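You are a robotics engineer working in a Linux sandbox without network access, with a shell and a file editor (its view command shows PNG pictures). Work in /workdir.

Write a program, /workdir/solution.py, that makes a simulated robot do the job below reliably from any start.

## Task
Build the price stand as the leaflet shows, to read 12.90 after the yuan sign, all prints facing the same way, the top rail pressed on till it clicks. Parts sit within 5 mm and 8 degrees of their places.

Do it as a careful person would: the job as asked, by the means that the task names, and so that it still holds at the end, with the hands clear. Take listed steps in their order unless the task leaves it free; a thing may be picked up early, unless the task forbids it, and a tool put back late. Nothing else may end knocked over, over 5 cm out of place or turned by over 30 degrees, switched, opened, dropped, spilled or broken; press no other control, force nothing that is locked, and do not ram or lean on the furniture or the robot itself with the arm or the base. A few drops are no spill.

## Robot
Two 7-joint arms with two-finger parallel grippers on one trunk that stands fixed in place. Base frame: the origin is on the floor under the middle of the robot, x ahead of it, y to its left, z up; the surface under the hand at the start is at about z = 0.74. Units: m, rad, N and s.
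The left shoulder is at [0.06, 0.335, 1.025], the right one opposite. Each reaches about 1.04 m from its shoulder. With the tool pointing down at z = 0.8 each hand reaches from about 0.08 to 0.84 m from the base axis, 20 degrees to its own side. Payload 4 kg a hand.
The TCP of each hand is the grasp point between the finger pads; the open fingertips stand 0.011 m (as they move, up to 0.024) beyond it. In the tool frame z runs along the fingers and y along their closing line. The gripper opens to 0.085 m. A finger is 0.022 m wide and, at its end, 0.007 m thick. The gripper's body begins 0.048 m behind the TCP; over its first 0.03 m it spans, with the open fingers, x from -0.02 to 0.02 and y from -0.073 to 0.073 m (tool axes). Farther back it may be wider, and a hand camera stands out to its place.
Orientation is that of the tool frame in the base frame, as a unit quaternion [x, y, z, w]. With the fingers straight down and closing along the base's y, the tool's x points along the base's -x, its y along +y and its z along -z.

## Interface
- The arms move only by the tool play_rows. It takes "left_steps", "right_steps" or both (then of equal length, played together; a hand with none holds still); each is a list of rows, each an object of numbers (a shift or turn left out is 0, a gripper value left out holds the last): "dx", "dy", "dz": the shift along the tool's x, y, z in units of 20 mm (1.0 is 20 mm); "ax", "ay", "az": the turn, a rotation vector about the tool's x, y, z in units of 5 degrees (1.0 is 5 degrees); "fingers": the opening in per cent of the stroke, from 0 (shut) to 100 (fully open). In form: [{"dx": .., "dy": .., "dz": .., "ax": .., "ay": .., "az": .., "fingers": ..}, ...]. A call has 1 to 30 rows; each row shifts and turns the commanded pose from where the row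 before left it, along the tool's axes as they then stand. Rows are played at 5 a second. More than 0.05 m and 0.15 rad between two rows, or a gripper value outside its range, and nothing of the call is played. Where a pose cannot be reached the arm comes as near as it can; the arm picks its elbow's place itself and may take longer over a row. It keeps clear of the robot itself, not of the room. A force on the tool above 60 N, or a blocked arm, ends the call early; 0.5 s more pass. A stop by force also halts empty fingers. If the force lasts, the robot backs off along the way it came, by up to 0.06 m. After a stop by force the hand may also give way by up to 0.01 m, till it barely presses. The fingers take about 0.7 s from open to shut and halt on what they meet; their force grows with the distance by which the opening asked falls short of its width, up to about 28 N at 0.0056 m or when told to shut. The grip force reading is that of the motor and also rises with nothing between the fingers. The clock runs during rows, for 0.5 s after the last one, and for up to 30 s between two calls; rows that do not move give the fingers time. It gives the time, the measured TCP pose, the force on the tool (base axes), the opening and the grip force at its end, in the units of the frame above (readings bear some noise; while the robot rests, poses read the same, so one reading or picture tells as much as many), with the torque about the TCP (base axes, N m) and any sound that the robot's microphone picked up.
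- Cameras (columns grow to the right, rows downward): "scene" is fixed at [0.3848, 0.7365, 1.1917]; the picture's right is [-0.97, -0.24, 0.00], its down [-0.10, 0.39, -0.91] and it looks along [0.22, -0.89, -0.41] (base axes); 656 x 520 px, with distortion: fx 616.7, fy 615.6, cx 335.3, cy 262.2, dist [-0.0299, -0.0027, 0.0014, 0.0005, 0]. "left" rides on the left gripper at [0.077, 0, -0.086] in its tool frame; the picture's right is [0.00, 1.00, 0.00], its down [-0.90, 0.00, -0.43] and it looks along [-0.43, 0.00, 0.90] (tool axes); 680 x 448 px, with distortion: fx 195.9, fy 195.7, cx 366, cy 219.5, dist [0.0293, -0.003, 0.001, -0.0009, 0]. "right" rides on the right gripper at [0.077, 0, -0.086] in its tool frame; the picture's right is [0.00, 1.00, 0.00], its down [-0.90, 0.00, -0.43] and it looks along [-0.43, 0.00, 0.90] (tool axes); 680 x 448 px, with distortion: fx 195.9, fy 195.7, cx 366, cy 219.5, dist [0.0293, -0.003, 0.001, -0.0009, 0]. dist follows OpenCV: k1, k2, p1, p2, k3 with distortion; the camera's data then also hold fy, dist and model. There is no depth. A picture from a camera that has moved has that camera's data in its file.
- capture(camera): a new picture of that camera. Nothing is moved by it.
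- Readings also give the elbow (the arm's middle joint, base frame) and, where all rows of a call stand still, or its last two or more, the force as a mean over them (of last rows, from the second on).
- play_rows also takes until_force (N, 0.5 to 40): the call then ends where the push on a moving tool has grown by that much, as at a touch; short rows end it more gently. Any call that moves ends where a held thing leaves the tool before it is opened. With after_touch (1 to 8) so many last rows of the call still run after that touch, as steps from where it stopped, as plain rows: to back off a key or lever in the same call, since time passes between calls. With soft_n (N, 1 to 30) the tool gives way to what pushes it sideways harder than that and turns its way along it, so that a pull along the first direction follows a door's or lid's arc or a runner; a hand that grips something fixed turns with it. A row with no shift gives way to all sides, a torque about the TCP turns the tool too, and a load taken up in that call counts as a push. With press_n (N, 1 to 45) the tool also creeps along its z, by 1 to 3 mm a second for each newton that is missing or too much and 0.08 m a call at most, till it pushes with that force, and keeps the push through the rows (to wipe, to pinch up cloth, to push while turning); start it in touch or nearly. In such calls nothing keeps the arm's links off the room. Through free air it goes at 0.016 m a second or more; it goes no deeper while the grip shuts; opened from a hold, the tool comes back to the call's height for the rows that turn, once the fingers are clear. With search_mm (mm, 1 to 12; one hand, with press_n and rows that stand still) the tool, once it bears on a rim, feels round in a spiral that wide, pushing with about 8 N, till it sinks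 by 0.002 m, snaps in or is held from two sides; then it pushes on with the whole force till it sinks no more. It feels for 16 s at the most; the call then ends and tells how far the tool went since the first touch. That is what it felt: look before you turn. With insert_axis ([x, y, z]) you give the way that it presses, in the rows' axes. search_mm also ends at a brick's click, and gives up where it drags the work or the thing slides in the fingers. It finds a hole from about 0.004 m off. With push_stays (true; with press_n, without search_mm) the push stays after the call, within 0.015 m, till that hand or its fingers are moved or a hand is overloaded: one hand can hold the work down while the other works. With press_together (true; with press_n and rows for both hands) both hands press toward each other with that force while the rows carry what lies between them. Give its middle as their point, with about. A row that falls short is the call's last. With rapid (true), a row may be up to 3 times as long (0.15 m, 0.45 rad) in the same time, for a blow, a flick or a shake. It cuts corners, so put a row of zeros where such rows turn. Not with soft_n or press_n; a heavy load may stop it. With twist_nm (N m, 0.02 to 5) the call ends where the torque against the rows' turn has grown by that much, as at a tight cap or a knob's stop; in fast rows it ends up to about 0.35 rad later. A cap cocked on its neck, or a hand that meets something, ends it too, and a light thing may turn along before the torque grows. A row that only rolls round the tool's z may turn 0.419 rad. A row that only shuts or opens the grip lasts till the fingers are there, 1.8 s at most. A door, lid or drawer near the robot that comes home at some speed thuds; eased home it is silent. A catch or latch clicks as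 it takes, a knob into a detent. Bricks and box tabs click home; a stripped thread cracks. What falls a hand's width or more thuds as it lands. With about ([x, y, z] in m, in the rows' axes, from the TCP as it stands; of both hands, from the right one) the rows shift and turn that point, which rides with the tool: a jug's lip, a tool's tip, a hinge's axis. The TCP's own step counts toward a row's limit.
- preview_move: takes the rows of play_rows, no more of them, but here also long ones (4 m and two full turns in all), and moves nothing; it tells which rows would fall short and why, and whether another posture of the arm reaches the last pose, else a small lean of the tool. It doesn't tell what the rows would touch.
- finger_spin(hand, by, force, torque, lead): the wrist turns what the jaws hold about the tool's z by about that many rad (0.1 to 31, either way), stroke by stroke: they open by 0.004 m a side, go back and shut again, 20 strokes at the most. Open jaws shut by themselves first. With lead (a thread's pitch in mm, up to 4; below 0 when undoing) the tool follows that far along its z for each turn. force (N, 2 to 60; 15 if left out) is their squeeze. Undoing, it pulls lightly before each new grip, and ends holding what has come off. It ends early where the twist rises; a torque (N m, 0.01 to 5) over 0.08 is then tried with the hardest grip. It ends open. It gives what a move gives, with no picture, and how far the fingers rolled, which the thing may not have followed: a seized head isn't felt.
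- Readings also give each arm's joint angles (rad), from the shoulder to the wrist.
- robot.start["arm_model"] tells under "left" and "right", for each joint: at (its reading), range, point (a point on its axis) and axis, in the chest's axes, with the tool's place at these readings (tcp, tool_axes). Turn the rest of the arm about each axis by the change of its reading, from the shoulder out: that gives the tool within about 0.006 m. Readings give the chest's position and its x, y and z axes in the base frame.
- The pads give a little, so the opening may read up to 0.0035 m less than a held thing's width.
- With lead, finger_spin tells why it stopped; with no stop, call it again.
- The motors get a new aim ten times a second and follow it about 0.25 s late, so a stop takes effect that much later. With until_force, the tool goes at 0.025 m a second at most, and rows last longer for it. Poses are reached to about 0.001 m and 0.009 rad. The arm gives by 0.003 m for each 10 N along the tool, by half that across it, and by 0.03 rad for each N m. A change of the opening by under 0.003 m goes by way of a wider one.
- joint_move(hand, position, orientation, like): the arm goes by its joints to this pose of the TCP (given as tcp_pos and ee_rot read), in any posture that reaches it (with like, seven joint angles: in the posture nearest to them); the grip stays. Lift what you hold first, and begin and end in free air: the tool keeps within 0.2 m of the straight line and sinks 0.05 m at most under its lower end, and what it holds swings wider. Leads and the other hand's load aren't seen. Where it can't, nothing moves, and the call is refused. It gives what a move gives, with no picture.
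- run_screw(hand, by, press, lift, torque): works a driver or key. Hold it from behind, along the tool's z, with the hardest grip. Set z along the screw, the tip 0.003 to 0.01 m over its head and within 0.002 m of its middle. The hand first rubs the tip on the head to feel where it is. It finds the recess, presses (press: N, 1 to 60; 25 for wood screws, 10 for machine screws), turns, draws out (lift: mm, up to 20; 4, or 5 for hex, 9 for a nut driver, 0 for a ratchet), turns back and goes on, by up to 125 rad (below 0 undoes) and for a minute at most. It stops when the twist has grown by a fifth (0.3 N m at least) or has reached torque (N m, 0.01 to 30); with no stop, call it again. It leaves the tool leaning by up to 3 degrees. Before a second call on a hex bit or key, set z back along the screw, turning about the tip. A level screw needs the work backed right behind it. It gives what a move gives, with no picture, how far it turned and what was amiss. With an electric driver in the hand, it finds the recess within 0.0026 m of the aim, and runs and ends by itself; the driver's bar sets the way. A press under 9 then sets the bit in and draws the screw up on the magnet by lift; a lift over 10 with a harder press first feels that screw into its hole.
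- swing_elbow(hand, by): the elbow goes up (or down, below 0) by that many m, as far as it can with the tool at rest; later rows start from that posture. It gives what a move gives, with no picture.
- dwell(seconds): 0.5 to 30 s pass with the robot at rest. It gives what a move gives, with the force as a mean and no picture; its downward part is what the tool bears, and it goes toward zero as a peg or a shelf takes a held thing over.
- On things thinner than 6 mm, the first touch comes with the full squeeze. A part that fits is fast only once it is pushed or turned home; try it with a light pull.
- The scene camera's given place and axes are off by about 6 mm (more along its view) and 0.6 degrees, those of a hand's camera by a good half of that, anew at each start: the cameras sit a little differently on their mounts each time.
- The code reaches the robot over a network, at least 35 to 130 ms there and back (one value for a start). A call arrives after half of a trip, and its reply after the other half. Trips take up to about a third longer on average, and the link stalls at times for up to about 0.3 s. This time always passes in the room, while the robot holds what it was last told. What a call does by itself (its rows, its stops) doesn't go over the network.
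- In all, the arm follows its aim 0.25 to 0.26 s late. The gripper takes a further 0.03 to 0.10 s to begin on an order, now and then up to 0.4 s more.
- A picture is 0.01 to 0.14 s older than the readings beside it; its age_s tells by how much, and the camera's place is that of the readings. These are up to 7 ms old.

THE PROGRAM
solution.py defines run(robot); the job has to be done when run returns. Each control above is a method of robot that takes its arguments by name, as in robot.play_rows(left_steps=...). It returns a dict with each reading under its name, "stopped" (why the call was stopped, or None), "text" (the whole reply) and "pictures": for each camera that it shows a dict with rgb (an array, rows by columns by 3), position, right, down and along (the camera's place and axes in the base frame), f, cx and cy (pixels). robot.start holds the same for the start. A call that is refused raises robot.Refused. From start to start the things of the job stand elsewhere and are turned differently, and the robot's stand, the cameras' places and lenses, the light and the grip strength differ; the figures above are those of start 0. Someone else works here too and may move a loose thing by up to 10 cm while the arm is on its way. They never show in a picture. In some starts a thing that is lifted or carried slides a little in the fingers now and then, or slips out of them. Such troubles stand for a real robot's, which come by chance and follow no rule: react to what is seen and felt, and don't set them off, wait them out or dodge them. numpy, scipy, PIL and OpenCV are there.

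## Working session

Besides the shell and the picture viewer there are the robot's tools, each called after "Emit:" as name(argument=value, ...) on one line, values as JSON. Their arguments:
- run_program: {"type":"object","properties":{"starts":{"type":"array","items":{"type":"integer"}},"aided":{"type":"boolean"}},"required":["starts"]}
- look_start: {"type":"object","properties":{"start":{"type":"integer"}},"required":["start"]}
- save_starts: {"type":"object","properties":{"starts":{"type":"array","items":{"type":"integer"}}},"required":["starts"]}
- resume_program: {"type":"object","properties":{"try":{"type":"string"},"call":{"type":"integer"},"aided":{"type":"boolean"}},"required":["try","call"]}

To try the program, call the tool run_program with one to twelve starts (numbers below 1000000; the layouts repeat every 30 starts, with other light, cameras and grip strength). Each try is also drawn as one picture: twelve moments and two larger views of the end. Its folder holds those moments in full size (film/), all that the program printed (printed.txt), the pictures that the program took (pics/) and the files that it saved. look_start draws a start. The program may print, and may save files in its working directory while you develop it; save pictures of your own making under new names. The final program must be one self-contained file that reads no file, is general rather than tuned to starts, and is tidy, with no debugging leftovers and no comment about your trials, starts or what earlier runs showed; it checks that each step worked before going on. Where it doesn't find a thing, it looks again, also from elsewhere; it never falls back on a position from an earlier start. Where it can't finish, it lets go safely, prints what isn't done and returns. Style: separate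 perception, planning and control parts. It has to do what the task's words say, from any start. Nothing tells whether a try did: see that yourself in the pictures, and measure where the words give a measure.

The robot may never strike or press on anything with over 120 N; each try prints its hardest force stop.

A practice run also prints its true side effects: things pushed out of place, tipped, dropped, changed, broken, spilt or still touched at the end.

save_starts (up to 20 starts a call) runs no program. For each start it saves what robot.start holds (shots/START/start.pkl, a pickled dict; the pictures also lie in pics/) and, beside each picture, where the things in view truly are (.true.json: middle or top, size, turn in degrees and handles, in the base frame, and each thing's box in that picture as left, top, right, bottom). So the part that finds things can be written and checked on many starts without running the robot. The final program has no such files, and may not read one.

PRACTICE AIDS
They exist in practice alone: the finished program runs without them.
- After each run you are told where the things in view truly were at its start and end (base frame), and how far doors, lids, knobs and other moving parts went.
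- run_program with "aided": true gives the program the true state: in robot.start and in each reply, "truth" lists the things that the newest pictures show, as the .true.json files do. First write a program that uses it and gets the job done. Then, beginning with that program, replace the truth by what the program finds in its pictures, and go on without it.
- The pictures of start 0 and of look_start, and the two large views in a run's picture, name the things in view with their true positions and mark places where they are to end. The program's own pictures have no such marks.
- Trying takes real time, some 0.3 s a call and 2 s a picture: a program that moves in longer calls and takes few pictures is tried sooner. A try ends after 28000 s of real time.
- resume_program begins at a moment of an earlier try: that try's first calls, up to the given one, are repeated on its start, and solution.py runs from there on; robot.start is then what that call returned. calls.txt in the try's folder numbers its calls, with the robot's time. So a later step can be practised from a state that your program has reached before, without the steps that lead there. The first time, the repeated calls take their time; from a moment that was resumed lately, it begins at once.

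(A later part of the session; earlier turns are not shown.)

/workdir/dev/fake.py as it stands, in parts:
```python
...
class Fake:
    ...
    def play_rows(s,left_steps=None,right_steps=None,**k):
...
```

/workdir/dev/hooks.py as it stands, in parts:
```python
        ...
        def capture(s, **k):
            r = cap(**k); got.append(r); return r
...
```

View /workdir/v/a.png

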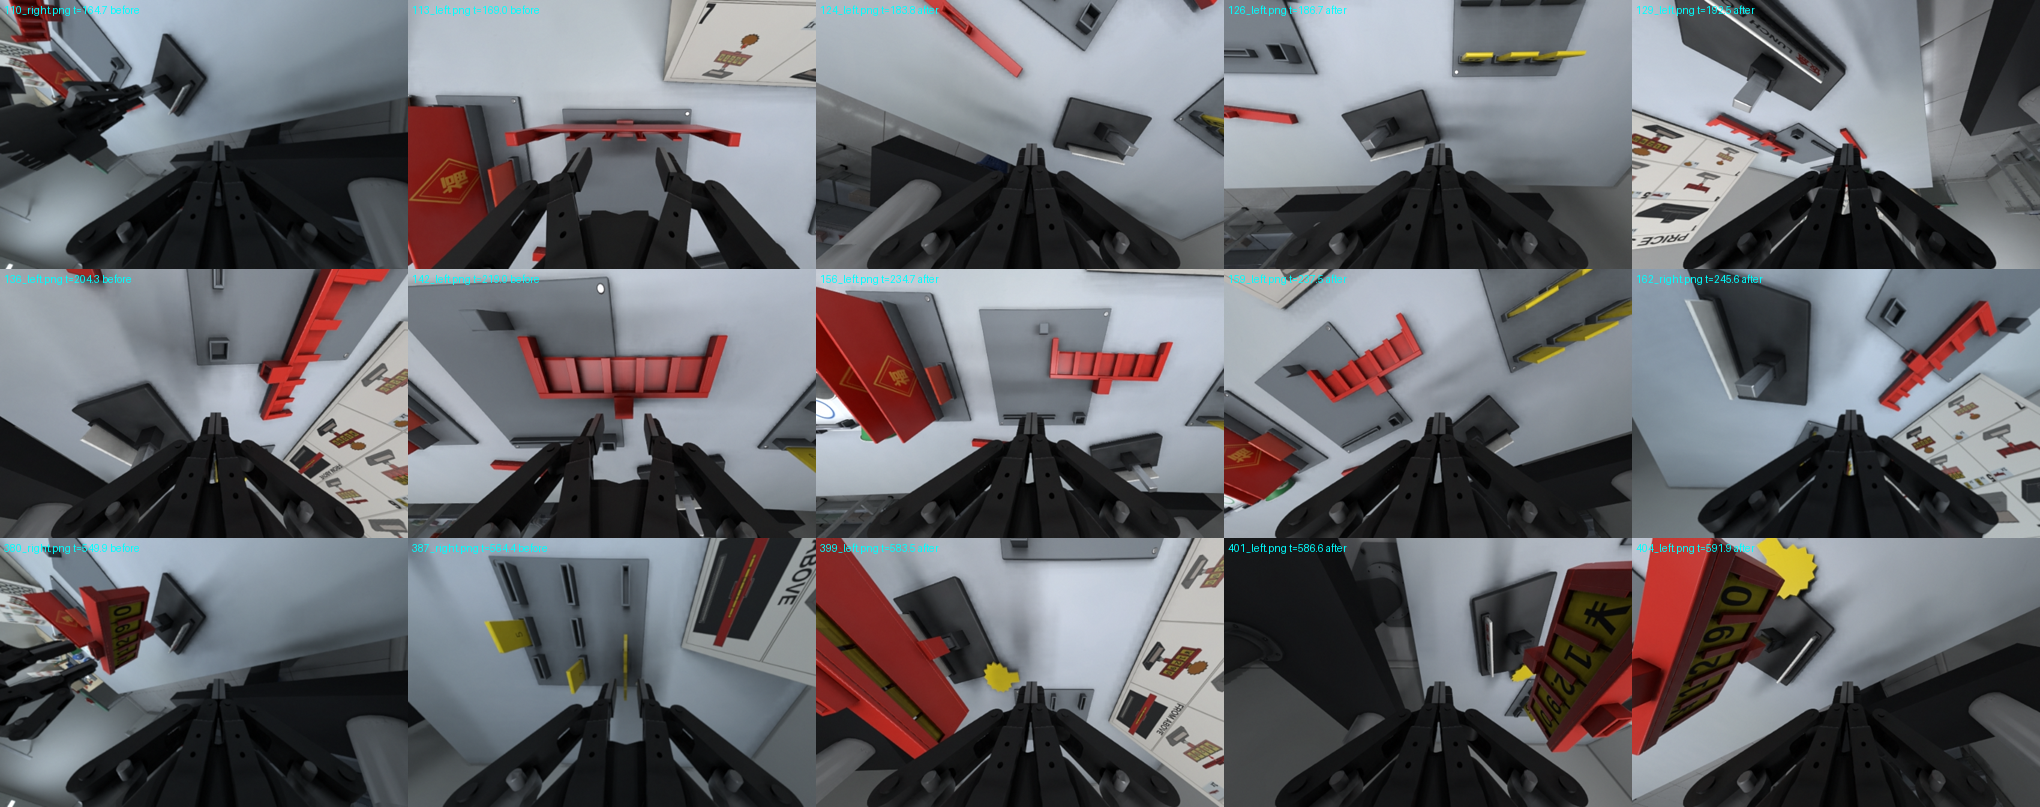

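View /workdir/v/b.png

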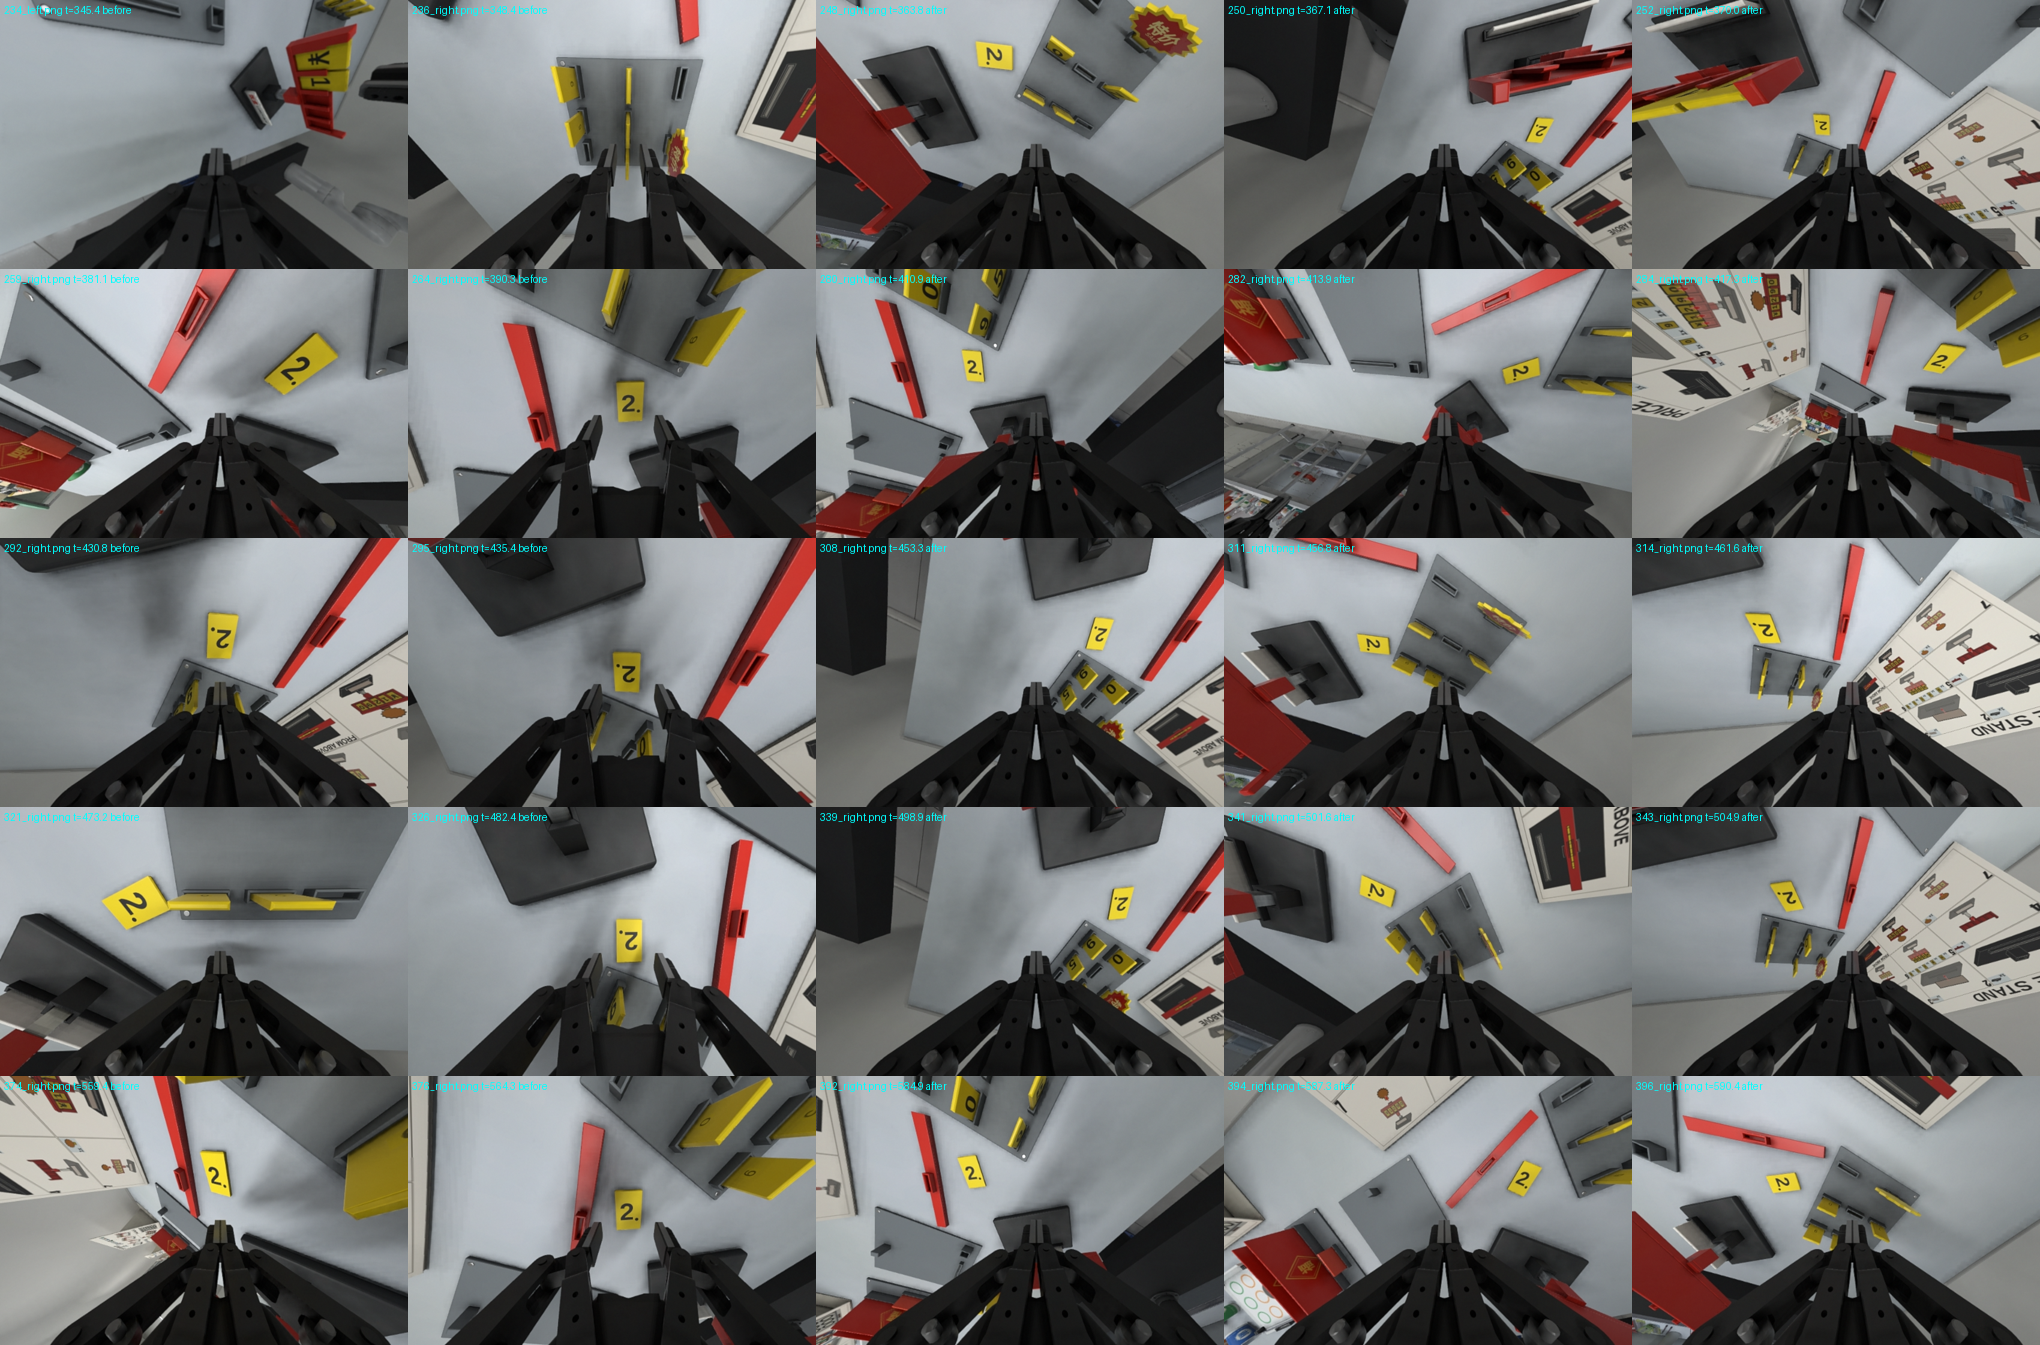

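```bash
cd /workdir && grep -n "def close_on" -A72 src/5_control.py | cut -d- -f2- ; grep -n "def lift" -A12 src/5_control.py | cut -d- -f2-; sed -n '228,245p;335,385p' runs/042_start524/calls.txt | tr '\n' ';'
```

```text
230:    def close_on(self, name, grasp):
        """Comes in to a grasp from just behind it, shuts the fingers and checks the width."""
        grip, pose = grasp.grip, self.scene.poses[name]
        tool = grasp.tool(pose)
        self.settle(tool @ shift(z=-30 * MM))
        if grip.shallow:
            touched = self.follow([tool @ shift(z=-3 * MM)], until_force=4)
            touched = touched or self.follow([tool @ shift(z=4 * MM)], step=MM, until_force=2.5)
        else:
            touched = self.follow([tool], step=0.005, until_force=5)
        if carry(inv(tool), self.pose[:3, 3])[2] < -4 * MM:
            self.back_off(30 * MM)
            raise Setback(f"the fingers met something on the way to the {name}")
        if touched:
            self.back_off(finger_reach(grip.width) - finger_reach(grasp.opening) + 0.5 * MM)
        with suppress(Setback):  # a hand that passes the part on may lose it just then
            self.set_fingers(0)
        if not max(1.5 * MM, grip.width - 3.5 * MM) < self.hand.opening < grip.width + 2.5 * MM:
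            self.set_fingers(grasp.opening)
            self.back_off(30 * MM)
            raise Setback(f"the fingers didn't close on the {name} as they should")
        slide = carry(inv(tool), self.pose[:3, 3]) * [1, 0, 1]
        self.scene.move(name, pose)
        self.hand.load, self.scene.rests[name] = name, pose
        self.hand.grip, self.hand.setbacks = replace(grip, pose=grip.pose @ shift(*slide)), 0
        self.update()

    def let_go(self, spare=12 * MM):
        """Opens the fingers a little and draws them back."""
        name, self.hand.load = self.hand.load, None
        if name:
            self.scene.rests[name] = self.scene.poses[name]
        self.set_fingers(self.hand.grip.width + spare)
        self.back_off(APPROACH)


139:    def lift(self, height, step=0.008):
        self.follow([shift(z=height) @ self.pose], step)

    def back_off(self, distance, step=0.015):
        self.follow([self.pose @ shift(z=-distance)], step)

    def pushing_down(self, force):
        return {"press_n": force, "insert_axis": (-self.pose[2, :3]).tolist()}

    def press(self, force, rows, **options):
        """Pushes straight down for the time of some rows."""
        self.play([{}] * rows, **self.pushing_down(force), **options)

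228 381.1 s capture;229 387.0 s play_rows;230 388.0 s play_rows;231 390.1 s play_rows;232 390.3 s capture;233 391.4 s play_rows;234 392.5 s play_rows;235 393.6 s play_rows;236 394.7 s play_rows;237 395.7 s play_rows;238 397.4 s play_rows;239 399.6 s play_rows;240 400.5 s play_rows;241 402.4 s play_rows;242 404.2 s play_rows;243 405.5 s play_rows;244 407.1 s dwell;245 408.9 s play_rows;335 559.2 s swing_elbow;336 559.4 s capture;337 564.2 s play_rows;338 564.3 s capture;339 565.5 s play_rows;340 566.5 s play_rows;341 567.5 s play_rows;342 568.5 s play_rows;343 569.6 s play_rows;344 571.4 s play_rows;345 573.4 s play_rows;346 574.2 s play_rows;347 576.2 s play_rows;348 578.1 s play_rows;349 579.3 s play_rows;350 581.0 s dwell;351 582.7 s play_rows;352 584.8 s play_rows;353 584.9 s capture;354 587.2 s play_rows;355 587.3 s capture;356 590.3 s play_rows;357 590.4 s capture;358 594.8 s play_rows;359 594.9 s capture;360 598.7 s play_rows;361 598.8 s capture;362 600.9 s play_rows;363 601.2 s capture;364 607.3 s play_rows;365 608.1 s play_rows;366 608.2 s capture;367 609.5 s play_rows;368 610.6 s play_rows;369 611.6 s play_rows;370 613.3 s play_rows;371 615.4 s play_rows;372 616.6 s play_rows;373 618.0 s play_rows;374 622.9 s play_rows;375 626.3 s play_rows;376 629.1 s play_rows;377 632.8 s play_rows;378 634.0 s play_rows;379 634.1 s capture;380 634.3 s capture;381 636.4 s play_rows;382 636.5 s capture;383 636.7 s capture;384 638.9 s play_rows;385 639.9 s play_rows;
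```

```bash
cd /workdir && sed -n 1,125p src/5_control.py; grep -n "def pinches" -A25 src/2_parts.py | cut -d- -f2-; grep -n "^def tile\|^TILE\|def card" -A28 src/2_parts.py | cut -d- -f2- | head -50
```

```text
# ======================================================================================
# Control
# ======================================================================================

ELBOW_UP = [0.0, 0.5, -0.3, 1.5, 0.15, 1.15, 1.5]
ROW_KEYS = ("dx", "dy", "dz", "ax", "ay", "az")
ROW_UNITS = np.repeat([0.02, np.radians(5)], 3)


class Setback(Exception):
    """A step didn't go as planned; the scene says how things stand now."""

    def __init__(self, reason, stuck=None):
        super().__init__(reason)
        self.stuck = stuck  # the arm that needs a fresh posture


class Rig:
    """The link to the robot, and both arms."""

    def __init__(self, robot, scene):
        self.robot, self.scene, self.readings = robot, scene, robot.start
        self.heard_click = False
        self.arms = {side: Arm(self, side) for side in SIDE}

    def call(self, control, **arguments):
        try:
            self.readings = getattr(self.robot, control)(**arguments)
        except self.robot.Refused as refusal:
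            raise Setback(f"{control} was refused: {refusal}") from refusal
        heard = [line for line in self.readings["text"].splitlines() if line.startswith("heard")]
        self.heard_click |= any("snap" in line or "click" in line for line in heard)
        for arm in self.arms.values():
            arm.update()
        for arm in self.arms.values():
            arm.check_load()
        return self.readings["stopped"]

    def look(self, *arms):
        """A new view from each of these arms' cameras."""
        views = []
        for arm in arms:
            picture = self.robot.capture(camera=arm.side)["pictures"][arm.side]
            axes = [picture[axis] for axis in ("right", "down", "along")]
            tool = frame(nearest_rotation(axes), picture["position"]) @ inv(MOUNT)
            arm.offsets.append(tool[:3, 3] - arm.reading[:3, 3])
            arm.update()
            tools = {arm.side: tool, arm.other.side: arm.other.offset @ arm.other.reading}
            hands = {s: (hand_body(self.scene.hands[s].opening), tools[s]) for s in SIDE}
            views.append(View(arm.side, picture, hands, self.scene))
        return views


class Arm:
    """Moves one hand, and keeps the scene's record of it up to date."""

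    def __init__(self, rig, side):
        self.rig, self.scene, self.side = rig, rig.scene, side
        self.offsets = []  # of the camera's given place from the pose that is read
        start = rig.robot.start
        chest = frame(nearest_rotation(start["chest axes"]), start["chest position"])
        self.hand = self.scene.hands[side] = Hand(side, Chain(start["arm_model"][side], chest))
        self.update()

    def read(self, what):
        return self.rig.readings[f"{self.side}_{what}"]

    @property
    def other(self):
        return self.rig.arms[other_side(self.side)]

    @property
    def reading(self):
        return frame(Rotation.from_quat(self.read("ee_rot")).as_matrix(), self.read("tcp_pos"))

    @property
    def offset(self):
        return shift(*np.median(self.offsets, axis=0)) if self.offsets else EYE

    @property
    def pose(self):
        return self.scene.errors[self.side, "arm"] @ self.offset @ self.reading

    def update(self):
        hand = self.hand
        hand.pose, hand.opening = self.pose, self.read("gripper_width")
        hand.angles = np.array(self.read("joint angles"))
        if hand.load:
            self.scene.poses[hand.load] = hand.pose @ inv(hand.grip.pose)

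    def check_load(self):
        name = self.hand.load
        if name and self.hand.opening < max(1.5 * MM, self.hand.grip.width - 7 * MM):
            self.hand.load = None
            self.scene.forget(name)
            raise Setback(f"the {name} left the fingers")

    # ---- Short moves ----

    def play(self, rows, **options):
        """Plays rows. Says whether they were stopped, which only a guard may do."""
        stopped = self.rig.call("play_rows", **{f"{self.side}_steps": rows}, **options)
        if stopped and not options:
            raise Setback(f"the {self.side} arm was stopped: {stopped}", self)
        return bool(stopped)

    def follow(self, poses, step=0.04, opening=None, **options):
        """Goes through poses in straight lines. Says whether a guard stopped it."""
        aims = [self.pose]
        for goal in poses:
            start, whole = aims[-1], untwist(inv(aims[-1]) @ goal)
            count = int(max(norm(whole[:3]) / step, norm(whole[3:]) / 0.145)) + 1
            aims += [start @ twist(whole * (k + 1) / count) for k in range(count)]
        steps = [untwist(inv(a) @ b) / ROW_UNITS for a, b in zip(aims, aims[1:])]
        rows = [dict(zip(ROW_KEYS, values.tolist())) for values in steps]
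        if opening is not None:
            rows[0]["fingers"] = min(100.0, 100 * opening / STROKE)
        size = 30 if options else 14
        for first in range(0, len(rows), size):
            if self.play(rows[first : first + size], **options):
                return True
            distance, angle = gap(self.pose, aims[min(first + size, len(rows))])
            if not options and (distance > 0.016 or angle > 6):
                raise Setback(f"the {self.side} arm fell short", self)
        return False
63:def pinches(handle, closings, cost=0.0):
    """Makeshift grips on a box (mm) of a part that lies anyhow: from all sides, at several
    places and with several leans."""
    low, high = np.reshape(handle, (3, 2)).T
    middle, size, found = (low + high) / 2, high - low, []
    for closing, toward in itertools.product(closings, (X, Y, Z, -X, -Y, -Z)):
        along = np.cross(closing, toward)
        if not along.any():
            continue
        deep, scope = size @ abs(toward), max(size @ abs(along) / 2 - 9, 0)
        count = 2 * min(round(scope / 14), 3) + 1
        offsets = np.linspace(-scope, scope, count) if scope > 7 else [0]
        for offset, lean in itertools.product(offsets, (0, 20, -20, 40, -40)):
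            depth = min(deep - 0.7, 19) - 11 * np.sin(np.radians(abs(lean)))
            tips = middle + along * offset + toward * (depth - deep / 2)
            price = cost + 1 + abs(lean) / 25 + abs(offset) / 40
            traits = {"seats": False, "shallow": deep < 8}
            found += grips(tips, toward, closing, size @ closing, lean, price, **traits)
    return found


class Print:
    """Pen strokes (mm) on a face, whose normal is the -y of its pose."""

    def __init__(self, face, area, strokes, pen, look, contrast):
        x0, x1, z0, z1 = area
118:def tile_prints(figure):
    """The large figure on a tile's front and the small one on its back."""
    large = FIGURES[figure]
    small = [np.array(stroke) * 0.33 for stroke in large]
    front = shift(0, -2.5 * MM, 31.5 * MM)
    back = shift(0, 2.5 * MM, 31 * MM) @ turn("z", 180)
    return (
        Print(front, (-14, 14.5, -14, 15), large, 4.0, "light", -0.6),
        Print(back, (-13, 13, -14, 14), small, 2.4, "light", -0.2),
    )


def cassette_body():
    solids = [
        box(-12.5, 12.5, -12.5, 12.5, 0, 29),
        box(-98.3, 98.3, -6.3, 7, 29, 36.5),
        box(-98.3, 98.3, 3.3, 7, 36.5, 78.5),
        box(-108.4, -98.3, -6.3, 6.3, 29, 99),
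        box(98.3, 108.4, -6.3, 6.3, 29, 99),
    ]
    for x in (-60, -20, 20, 60):
        solids.append(box(x - 5, x + 5, -6.3, -3.3, 36.5, 78.5))
        solids.append(box(x - 1.5, x + 1.5, -3.3, 3.3, 36.5, 78.5))
    return Body(solids)


def star_body():
    def rim(step, share):
        angle = step * np.pi / 14
-
270:TILE = Kind(
    body=Body([box(-18, 18, -2.5, 2.5, 0, 62)]),
    look="yellow",
    grips=grips((0, 0, 45), -Z, Y, 5)
    + grips((-2, 0, 48), -Z, Y, 5, lean=20, cost=0.5)
    + grips((2, 0, 48), -Z, Y, 5, lean=-20, cost=0.5)
    + pinches((-18, 18, -2.5, 2.5, 0, 62), (X, Y, Z)),
    depth=42 * MM,
)

PRICE = ("yuan", "1", "2", "9", "0")
281:TILES = {f"tile {figure}": replace(TILE, prints=tile_prints(figure)) for figure in FIGURES}
282:TILES["tile 0"] = replace(TILES["tile 0"], trust=2.5)
KINDS = {"foot": FOOT, "name plate": PLATE, "pole": POLE, "cassette": CASSETTE}
KINDS |= {"top rail": RAIL, "star": STAR, **TILES}

# The leaflet's steps: each part, the part that takes it, and its seat in that part's axes.
SEATS = {
    "name plate": ("foot", shift(0, -42 * MM, 18 * MM)),
    "pole": ("foot", shift(0, 12 * MM, 18 * MM)),
```

```bash
cd /workdir && grep -c "didn't close" runs/0[23]*_start*/log.txt runs/04*_start*/log.txt | grep -v ":0" ; echo; grep -h "close_on .* tile.* grasp(.* w36" runs/0[23]*_start*/log.txt | wc -l; grep -n -A3 "close_on .* tile.* grasp(.* w36" runs/03[0-7]*_start*/log.txt | cut -c1-190 | grep -v "^--" | grep "close_on\|SETBACK" | cut -c6-170 | head -70; grep -n "def finger_reach" -A6 src/*.py | cut -d- -f3-; grep -n "def set_fingers" -A8 src/5_control.py | cut -d- -f2-
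```

```text
runs/022_start368/log.txt:6
runs/022_start374/log.txt:4
runs/023_start398/log.txt:1
runs/024_start428/log.txt:1
runs/025_start432/log.txt:2
runs/029_start440/log.txt:1
runs/035_start482/log.txt:1
runs/037_start488/log.txt:3

21
034_start475/log.txt:270: 563.1      close_on right tile 9 grasp(right w36 o56 (0.0 21.2 31.0|90.0 90.0 0.0))
035_start480/log.txt:146: 304.2      close_on right tile yuan grasp(right w36 o56 (0.0 -21.2 31.0|-90.0 90.0 0.0))
035_start482/log.txt:179: 382.6      close_on right tile 1 grasp(right w36 o56 (0.0 21.2 9.0|90.0 -90.0 0.0))
035_start482/log.txt:197: 424.4      close_on right tile 1 grasp(right w36 o56 (0.0 23.6 23.1|0.0 -70.0 90.0))
037_start499/log.txt:188: 346.8      close_on right tile 2 grasp(right w36 o56 (0.0 -21.2 31.0|-90.0 -90.0 0.0))
037_start499/log.txt:265: 503.7      close_on right tile 0 grasp(right w36 o56 (0.0 21.2 31.0|90.0 90.0 0.0))
src/2_parts.py:14:def finger_reach(opening):
    """How far the fingertips stand beyond the TCP."""
    return (11 + 13.3 * np.sqrt(max(0.0, 1 - (opening / STROKE) ** 2))) * MM


def hand_body(opening):
    return _hand_body(round(opening / MM))
227:    def set_fingers(self, opening):
        self.play([{"fingers": min(100.0, 100 * opening / STROKE)}])

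    def close_on(self, name, grasp):
        """Comes in to a grasp from just behind it, shuts the fingers and checks the width."""
        grip, pose = grasp.grip, self.scene.poses[name]
        tool = grasp.tool(pose)
        self.settle(tool @ shift(z=-30 * MM))
        if grip.shallow:
```

```bash
cd /workdir && cat > solution.py <<'E'
import numpy as np
from scipy.spatial.transform import Rotation as R
def show(t,r):
    z=R.from_quat(r['right_ee_rot']).as_matrix()
    print(t,np.round(np.array(r['right_tcp_pos'])*1000,1),'z',np.round(z[:,2],3),'y',np.round(z[:,1],3),'F',r['right_wrist_force'],'w',r['right_gripper_width'],r.get('stopped'))
def run(robot):
    show('start',robot.start)
    r=robot.play_rows(right_steps=[{'dz':0.875/20}]*8,until_force=2.5); show('touch',r); print(r['text'][:300])
    robot.capture(camera='right')
    r=robot.play_rows(right_steps=[{'dz':-0.2}]); show('back',r)
    robot.capture(camera='right')
    for f in (55,45,40,35,0):
        r=robot.play_rows(right_steps=[{'fingers':f}]); show('f%d'%f,r)
        if f in (45,0): robot.capture(camera='right')
E
```

```text
(no output)
```

Emit:
resume_program(try="042_start524", call=238)

```text
start 524: the program ran to its end; ended at 400 s after 11 calls; force stops 1, the hardest at 82 N; side effects: sign cassette is still touched; picture: runs/043_start524/film.png
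truly, at the start (base frame, m): price stand foot middle [0.549, -0.03, 0.766], turned -138.0 degrees; square pole middle [0.605, 0.12, 0.788], turned -90.0 degrees; figure cassette middle [0.79, 0.21, 0.796], turned -90.0 degrees; yuan sign tile middle [0.6, -0.31, 0.777], turned -90.0 degrees; figure one tile middle [0.75, -0.19, 0.777], turned -90.0 degrees; figure two tile middle [0.675, -0.25, 0.777], turned -90.0 degrees; figure nine tile middle [0.6, -0.19, 0.777], turned -90.0 degrees; figure nought tile middle [0.675, -0.19, 0.777], turned -90.0 degrees; sale star middle [0.751, -0.295, 0.784], turned -90.0 degrees; name plate middle [0.605, 0.24, 0.764], turned -90.0 degrees; top rail middle [0.717, -0.032, 0.752], turned -71.0 degrees; figure five tile middle [0.6, -0.25, 0.777], turned -90.0 degrees; figure seven tile middle [0.675, -0.31, 0.777], turned -90.0 degrees
truly, at the end (base frame, m): price stand foot middle [0.567, -0.041, 0.766], turned -105.0 degrees; square pole middle [0.58, -0.044, 0.801], turned -104.0 degrees; figure cassette middle [0.582, -0.043, 0.865], turned -101.0 degrees; yuan sign tile middle [0.597, 0.036, 0.88], turned -101.0 degrees; figure one tile middle [0.59, -0.003, 0.881], turned -101.0 degrees; figure two tile middle [0.559, -0.088, 0.76], turned -10.0 degrees; figure nine tile middle [0.6, -0.19, 0.777], turned -90.0 degrees; figure nought tile middle [0.675, -0.19, 0.777], turned -90.0 degrees; sale star middle [0.751, -0.295, 0.784], turned -90.0 degrees; name plate middle [0.527, -0.03, 0.776], turned -105.0 degrees; top rail middle [0.717, -0.032, 0.752], turned -71.0 degrees; figure five tile middle [0.6, -0.25, 0.777], turned -90.0 degrees; figure seven tile middle [0.675, -0.31, 0.777], turned -90.0 degrees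; price stand leaflet middle [0.961, -0.062, 0.873], turned -87.0 degrees; green paper cup middle [0.605, 0.577, 0.765], turned -105.0 degrees; cup price ticket middle [0.695, 0.41, 0.767], turned -180.0 degrees
start [587.6 -53.1 893. ] z [-0.002 -0.013 -1.   ] y [-0.957 -0.29   0.006] F [-0.3, -0.6, -0.2] w 0.0562 None
touch [586.1 -53.  885. ] z [-0.002 -0.013 -1.   ] y [-0.957 -0.29   0.006] F [-0.5, 0.0, -0.2] w 0.0562 None
clock: 393.7
left_tcp_pos: [0.3521, 0.3639, 1.01]
left_ee_rot: [0.718, -0.696, -0.016, 0.007]
left_wrist_force: [0.4, 0.1, -0.6]
left_wrist_torque: [-0.01, 0.0, 0.01]
left_gripper_width: 0.0001
left_finger_force: 27.5
left_joint angles: [-0.524, 0.054, -0.438, 1.934, 0.038, 1.19, 1.611]
left_elbow: 
back [586.5 -53.1 889.9] z [-0.002 -0.013 -1.   ] y [-0.957 -0.29   0.006] F [-0.5, 0.9, -0.8] w 0.0562 None
f55 [586.3 -53.1 889.4] z [-0.002 -0.013 -1.   ] y [-0.957 -0.29   0.006] F [1.1, -0.5, 0.1] w 0.047 None
f45 [585.1 -53.5 889.7] z [-0.005 -0.014 -1.   ] y [-0.957 -0.29   0.009] F [-2.5, -2.3, 1.6] w 0.0385 None
f40 [584.2 -53.8 890.3] z [-0.01  -0.017 -1.   ] y [-0.957 -0.291  0.015] F [-3.6, -1.6, 1.3] w 0.0351 None
f35 [583.2 -54.3 890.2] z [-0.012 -0.019 -1.   ] y [-0.957 -0.289  0.016] F [-6.4, -2.4, 3.3] w 0.0313 None
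f0 [580.8 -56.2 890.3] z [-0.024 -0.022 -0.999] y [-0.962 -0.273  0.029] F [-11.4, -5.0, 4.3] w 0.0236 None
```

```bash
cd /workdir && cp /tmp/solution_042.py solution.py; ls dev; cat dev/build.sh; cat dev/hooks.py | head -90; for f in dev/*drop*; do echo "## $f"; cat $f; done; grep -h -B3 "didn't close" runs/035_start482/log.txt runs/029_start440/log.txt runs/025_start432/log.txt runs/037_start488/log.txt | grep "close_on" | cut -c1-150
```

```text
ba.py
bias.py
build.sh
c0.py
cal120.pkl
cal131.pkl
cal132.pkl
cal141.pkl
cal147.pkl
cov.py
cov2.py
covdraw.py
drop.py
drop2.py
dry.py
e1.py
e2.py
e3.py
e4.py
e5.py
e6.py
e7.py
e8.py
ed.py
ends.py
fake.py
fit0.py
fit1.pkl
fit1.py
hooks.py
land.py
land_0.pkl
land_15.pkl
lib.py
mini.py
o1.py
o2.py
p_geom.py
p_head.py
phys.py
pole421.pkl
pole444.pkl
r0.py
race.py
rec.py
setbacks.py
show.py
slide.py
sum.sh
sum1.py
sum2.sh
t1.py
t2.py
t20.py
t21.py
t22.py
t23.py
t24.py
t25.py
t26.py
t27.py
t28.py
t29.py
t3.py
t30.py
t31.py
t32.py
t33.py
t34.py
t35.py
t36.py
t37.py
t38.py
t39.py
t4.py
t40.py
t41.py
t42.py
t43.py
t44.py
t45.py
t46.py
t47.py
t48.py
t49.py
t5.py
t50.py
t51.py
t52.py
t53.py
t54.py
t55.py
t56.py
t57.py
t58.py
t_edge.py
t_hand.py
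t_hand2.py
t_pole.py
t_stock.py
truths.py
vis0.py
vw.py
x_survey.py
#!/bin/sh
# dev/build.sh [final] [extra files]
cd /workdir
if [ "$1" = final ]; then cat src/[1-6]_*.py > solution.py; else cat src/[1-6]_*.py dev/hooks.py "$@" > solution.py; fi
python3 -m py_compile solution.py && rm -rf __pycache__


# ---------------- development logging (not in the final file) ----------------
import warnings; warnings.simplefilter('ignore', UserWarning)
import pickle, time, traceback, copy
np.set_printoptions(suppress=True, linewidth=200, precision=4)
_LOG = open('log.txt', 'w'); _SHOTS = []; _ST = {'d': 0, 'rig': None, 'truth': {}}
_TRUE = {'price stand foot':'foot','square pole':'pole','figure cassette':'cassette','yuan sign tile':'tile yuan','figure one tile':'tile 1','figure two tile':'tile 2','figure nine tile':'tile 9','figure nought tile':'tile 0','sale star':'star','name plate':'name plate','top rail':'top rail','figure five tile':'tile 5','figure seven tile':'tile 7'}
def _log(*a): print('%6.1f' % (_ST['rig'].readings['clock'] if _ST['rig'] else 0), '  ' * _ST['d'], *a, file=_LOG, flush=True)
def _p(p): return '(%.1f %.1f %.1f|%.1f %.1f %.1f)' % tuple(np.r_[p[:3, 3] * 1000, Rotation.from_matrix(p[:3, :3]).as_euler('xyz', degrees=True)])
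def _s(a):
    if isinstance(a, np.ndarray): return _p(a) if a.shape == (4, 4) else str(a.round(3)) if a.size < 7 else 'arr'
    if isinstance(a, Arm): return a.side
    if isinstance(a, Grasp): return 'grasp(%s w%.0f o%.0f %s)' % (a.side, a.grip.width * 1000, a.opening * 1000, _p(a.grip.pose))
    if isinstance(a, (float, np.floating)): return '%.3f' % a
    if isinstance(a, (str, int, bool, np.bool_)): return str(a)
    if isinstance(a, tuple): return ' '.join(map(_s, a))
    return ''
def _terr(n):
    t = _ST['truth'].get(n); sc = _ST['rig'].scene
    if t is None or n not in sc.poses: return ''
    return 'ERR %s %.1f' % (((carry(sc.poses[n], KINDS[n].body.middle) - t['centre']) * 1000).round(1), (heading(sc.poses[n][:3, 0]) - t["yaw"] + 180) % 360 - 180)
def _wrap(cls, name):
    f = getattr(cls, name)
    def g(self, *a, **k):
        _log(name, getattr(self, 'side', ''), *map(_s, a)); _ST['d'] += 1
        try: return f(self, *a, **k)
        except Setback as e:
            if not hasattr(e, 'told'): e.told = 1; _log('SETBACK', e)
            raise
        finally: _ST['d'] -= 1
    setattr(cls, name, g)
for _n in 'take_hold drag set_down hand_over insert tamp do_step stand_down'.split(): _wrap(Builder, _n)
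for _n in 'find_again study show survey'.split(): _wrap(Scout, _n)
for _n in 'close_on free_itself'.split(): _wrap(Arm, _n)
_call = Rig.call
def _c(self, control, **k):
    _ST['rig'] = self
    try: return _call(self, control, **k)
    finally:
        r = self.readings; extra = [l.replace("tool went since the first touch", "went")[:130] for l in r['text'].split('\n') if l and not l.startswith(('hardest', 'stops so', 'left_', 'right_', 'chest', 'clock')) and 'changed by as much' not in l and 'joints allow' not in l]
        side = k.get('hand') or ('left' if 'left_steps' in k else 'right'); o = {a: b for a, b in k.items() if a in ('press_n', 'until_force', 'search_mm')}
        if extra or o or control == 'swing_elbow' or k.get(side + '_steps') == [{'fingers': 0.0}]: _log('.', control[:5], side, o, (self.arms[side].pose[:3, 3] * 1000).round(1), r[side + '_gripper_width'], r[side + '_wrist_force'], r[side + '_elbow'] if control == 'swing_elbow' else '', extra)
Rig.call = _c
_look = Rig.look
def _l(self, *arms):
    cap = self.robot.capture; got = []
    class R:
        def __getattr__(s, n): return getattr(rob, n)
        def capture(s, **k):
            r = cap(**k); got.append(r); return r
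    rob = self.robot; self.robot = R()
    try: V = _look(self, *arms)
    finally: self.robot = rob
    _ST['truth'] = {}
    for v, r in zip(V, got):
        T = {_TRUE.get(t['name']): t for t in r.get('truth') or []}; _ST['truth'].update(T)
        pic = dict(r['pictures'][v.side]); v.index = len(_SHOTS)
        _SHOTS.append(dict(side=v.side, picture=pic, hands={s: (self.arms[s].hand.opening, p) for s, (b, p) in v.readings.items()}, truth=T, poses=dict(self.scene.poses), errors=dict(self.scene.errors), seated=list(self.scene.seated), clock=self.readings['clock'], fixtures={n: (b.corners, p) for n, (b, p) in self.scene.fixtures.items()}, grips={s: (h.load, h.grip and (h.grip.pose, h.grip.width, h.grip.pose), h.pose) for s, h in self.scene.hands.items()}))
    return V
Rig.look = _l
_go = Arm.go
def _g(self, goal, opening=None):
    try: ok = _go(self, goal, opening)
    except Setback: _log('go FAILED', self.side, _p(goal), 'at', _p(self.pose), self.read('joint angles')); raise
    _log('go' if ok else 'NO WAY', self.side, (coordinates(goal) * [1000, 1000, 1000, 57.3, 57.3, 57.3]).round(), *(['j67', np.degrees(self.read('joint angles')[5:]).round(), 'ey', self.read('elbow')[1]] if ok else []))
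    return ok
Arm.go = _g
_bf = best_fit; _last = []
def best_fit(scene, views, name, guesses, loose):
    r = _bf(scene, views, name, guesses, loose); _last[:] = [r]; return r
_cf = Scout.confirm
def _f(self, views, name, loose, **k):
    old = self.scene.poses[name]
    try: _cf(self, views, name, loose, **k)
    finally: _log('confirm', name, [v.index for v in views], 'sup %.2f' % _last[0][1], 'moved', _p(inv(old) @ _last[0][0]), _terr(name))
Scout.confirm = _f
_cs = Scout.check_seat
def _f2(self, views, name):
    try: _cs(self, views, name)
    finally: _log('check_seat', name, [v.index for v in views], 'sup %.2f' % _last[0][1], *(['off seat', _p(inv(self.scene.nearest_seat(name, self.scene.poses[name])) @ self.scene.poses[name]), self.scene.seating(name), _terr(name)] if name in self.scene.poses else []))
Scout.check_seat = _f2
_in = Scout.inspect
def _i(self):
    r = _in(self); sc = self.scene
    _log('inspect', r, len(_SHOTS), *['%s %s' % (n[-4:], (carry(inv(sc.seat(n)), sc.aligned(n, sc.poses[n])[:3, 3]) * 1000).round(0)) for n in SEATS]); return r
Scout.inspect = _i
_ml = measure_load
def measure_load(scene, views, hand, **k):
    old = hand.grip.pose; r = _ml(scene, views, hand, **k)
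## dev/drop.py

# ---------------- development only: lets go of parts in transit, to exercise the recovery ----------------
_DROPS = {n: 1 for n in SEATS}; _D = {'rng': None, 'on': False}
_lu = Builder.line_up
def _lu2(self, arm):
    if _D['rng'] is None: _D['rng'] = np.random.default_rng(int(abs(self.rig.robot.start['left_wrist_force'][0]) * 10 + self.rig.robot.start['pictures']['left']['rgb'][::7, ::7].sum()))
    if 'picked' not in _D:
        _D['picked'] = [list(SEATS)[k] for k in _D['rng'].choice(10, 4, replace=False, p=np.array([3, 2, 2, 1.5, 1.5, 1.5, 1.5, 1.5, 2, 3]) / 19.5)]
        for n in SEATS: _DROPS[n] = int(n in _D['picked'])
    self.scout.watch_seat(arm.other, arm.hand.load); _D['on'] = arm if _DROPS[arm.hand.load] else False
    try: return _lu(self, arm)
    finally: _D['on'] = False
Builder.line_up = _lu2
_fo = Arm.follow
def _fo2(self, poses, *a, **k):
    if _D['on'] is self and len(poses) > 2:
        _D['on'] = False; n = self.hand.load; _DROPS[n] -= 1; cut = _D['rng'].integers(1, len(poses)); _log('DROP', n, cut, len(poses), _p(poses[cut]))
        _fo(self, poses[:cut], *a, **k)
        st = untwist(inv(self.pose) @ poses[cut]) / ROW_UNITS / 3; row = dict(zip(ROW_KEYS, st.tolist()))
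        w = self.hand.grip.width; self.hand.load = None; self.scene.forget(n); _D['miss'] = n if _D['rng'].random() < _FORCE_DRAG else None
        self.play([{**row, 'fingers': min(100, 100 * (w + .012) / STROKE)}, row, row]); self.set_fingers(0)
        raise Setback(f'the {n} left the fingers')
    return _fo(self, poses, *a, **k)
Arm.follow = _fo2

_FORCE_DRAG = 0.0
_fp = Builder.fit_part
def _fp2(self, name):
    if _D.get('miss') == name: _D['miss'] = None; self.misses[name] += [EYE] * 3
    return _fp(self, name)
Builder.fit_part = _fp2
## dev/drop2.py

# ---------------- development only: lets go of the pole and the plate over the foot; short build ----------------
_DROPS = {'pole': 2, 'name plate': 1}; _D = {'rng': None}
_lu = Builder.line_up
def _lu2(self, arm):
    if _D['rng'] is None: _D['rng'] = np.random.default_rng(int(self.rig.robot.start['pictures']['left']['rgb'][::7, ::7].sum()))
    twin = _lu(self, arm); n = arm.hand.load; r = _D['rng']
    if _DROPS.get(n):
        _DROPS[n] -= 1; up = r.uniform(5, 30) + (35 if n != 'pole' else 0); off = r.uniform(-22, 22, 2) * MM
        if n != 'pole': off = off + (self.scene.poses['foot'][:3, 1] * r.uniform(0, .05))[:2]
        _log('DROP', n, up, off)
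        arm.follow([shift(z=up * MM) @ arm.pose, shift(*off, up * MM) @ arm.pose @ turn('y', r.normal(0, 8))], step=0.02)
        w = arm.hand.grip.width; arm.hand.load = None; self.scene.forget(n)
        arm.play([{'fingers': min(100, 100 * (w + .014) / STROKE)}, {'dz': -1}, {'dz': -1}, {'dz': -1}]); arm.set_fingers(0)
        raise Setback(f'the {n} left the fingers')
    return twin
Builder.line_up = _lu2
def _short(self):
    for arm in self.arms.values(): arm.home()
    self.scout.find_everything()
    for name in ("foot", "name plate", "pole"): self.do_step(name)
Builder.build = _short
 253.0      close_on left name plate grasp(left w36 o43 (34.0 21.7 18.0|90.0 0.0 0.0))
```

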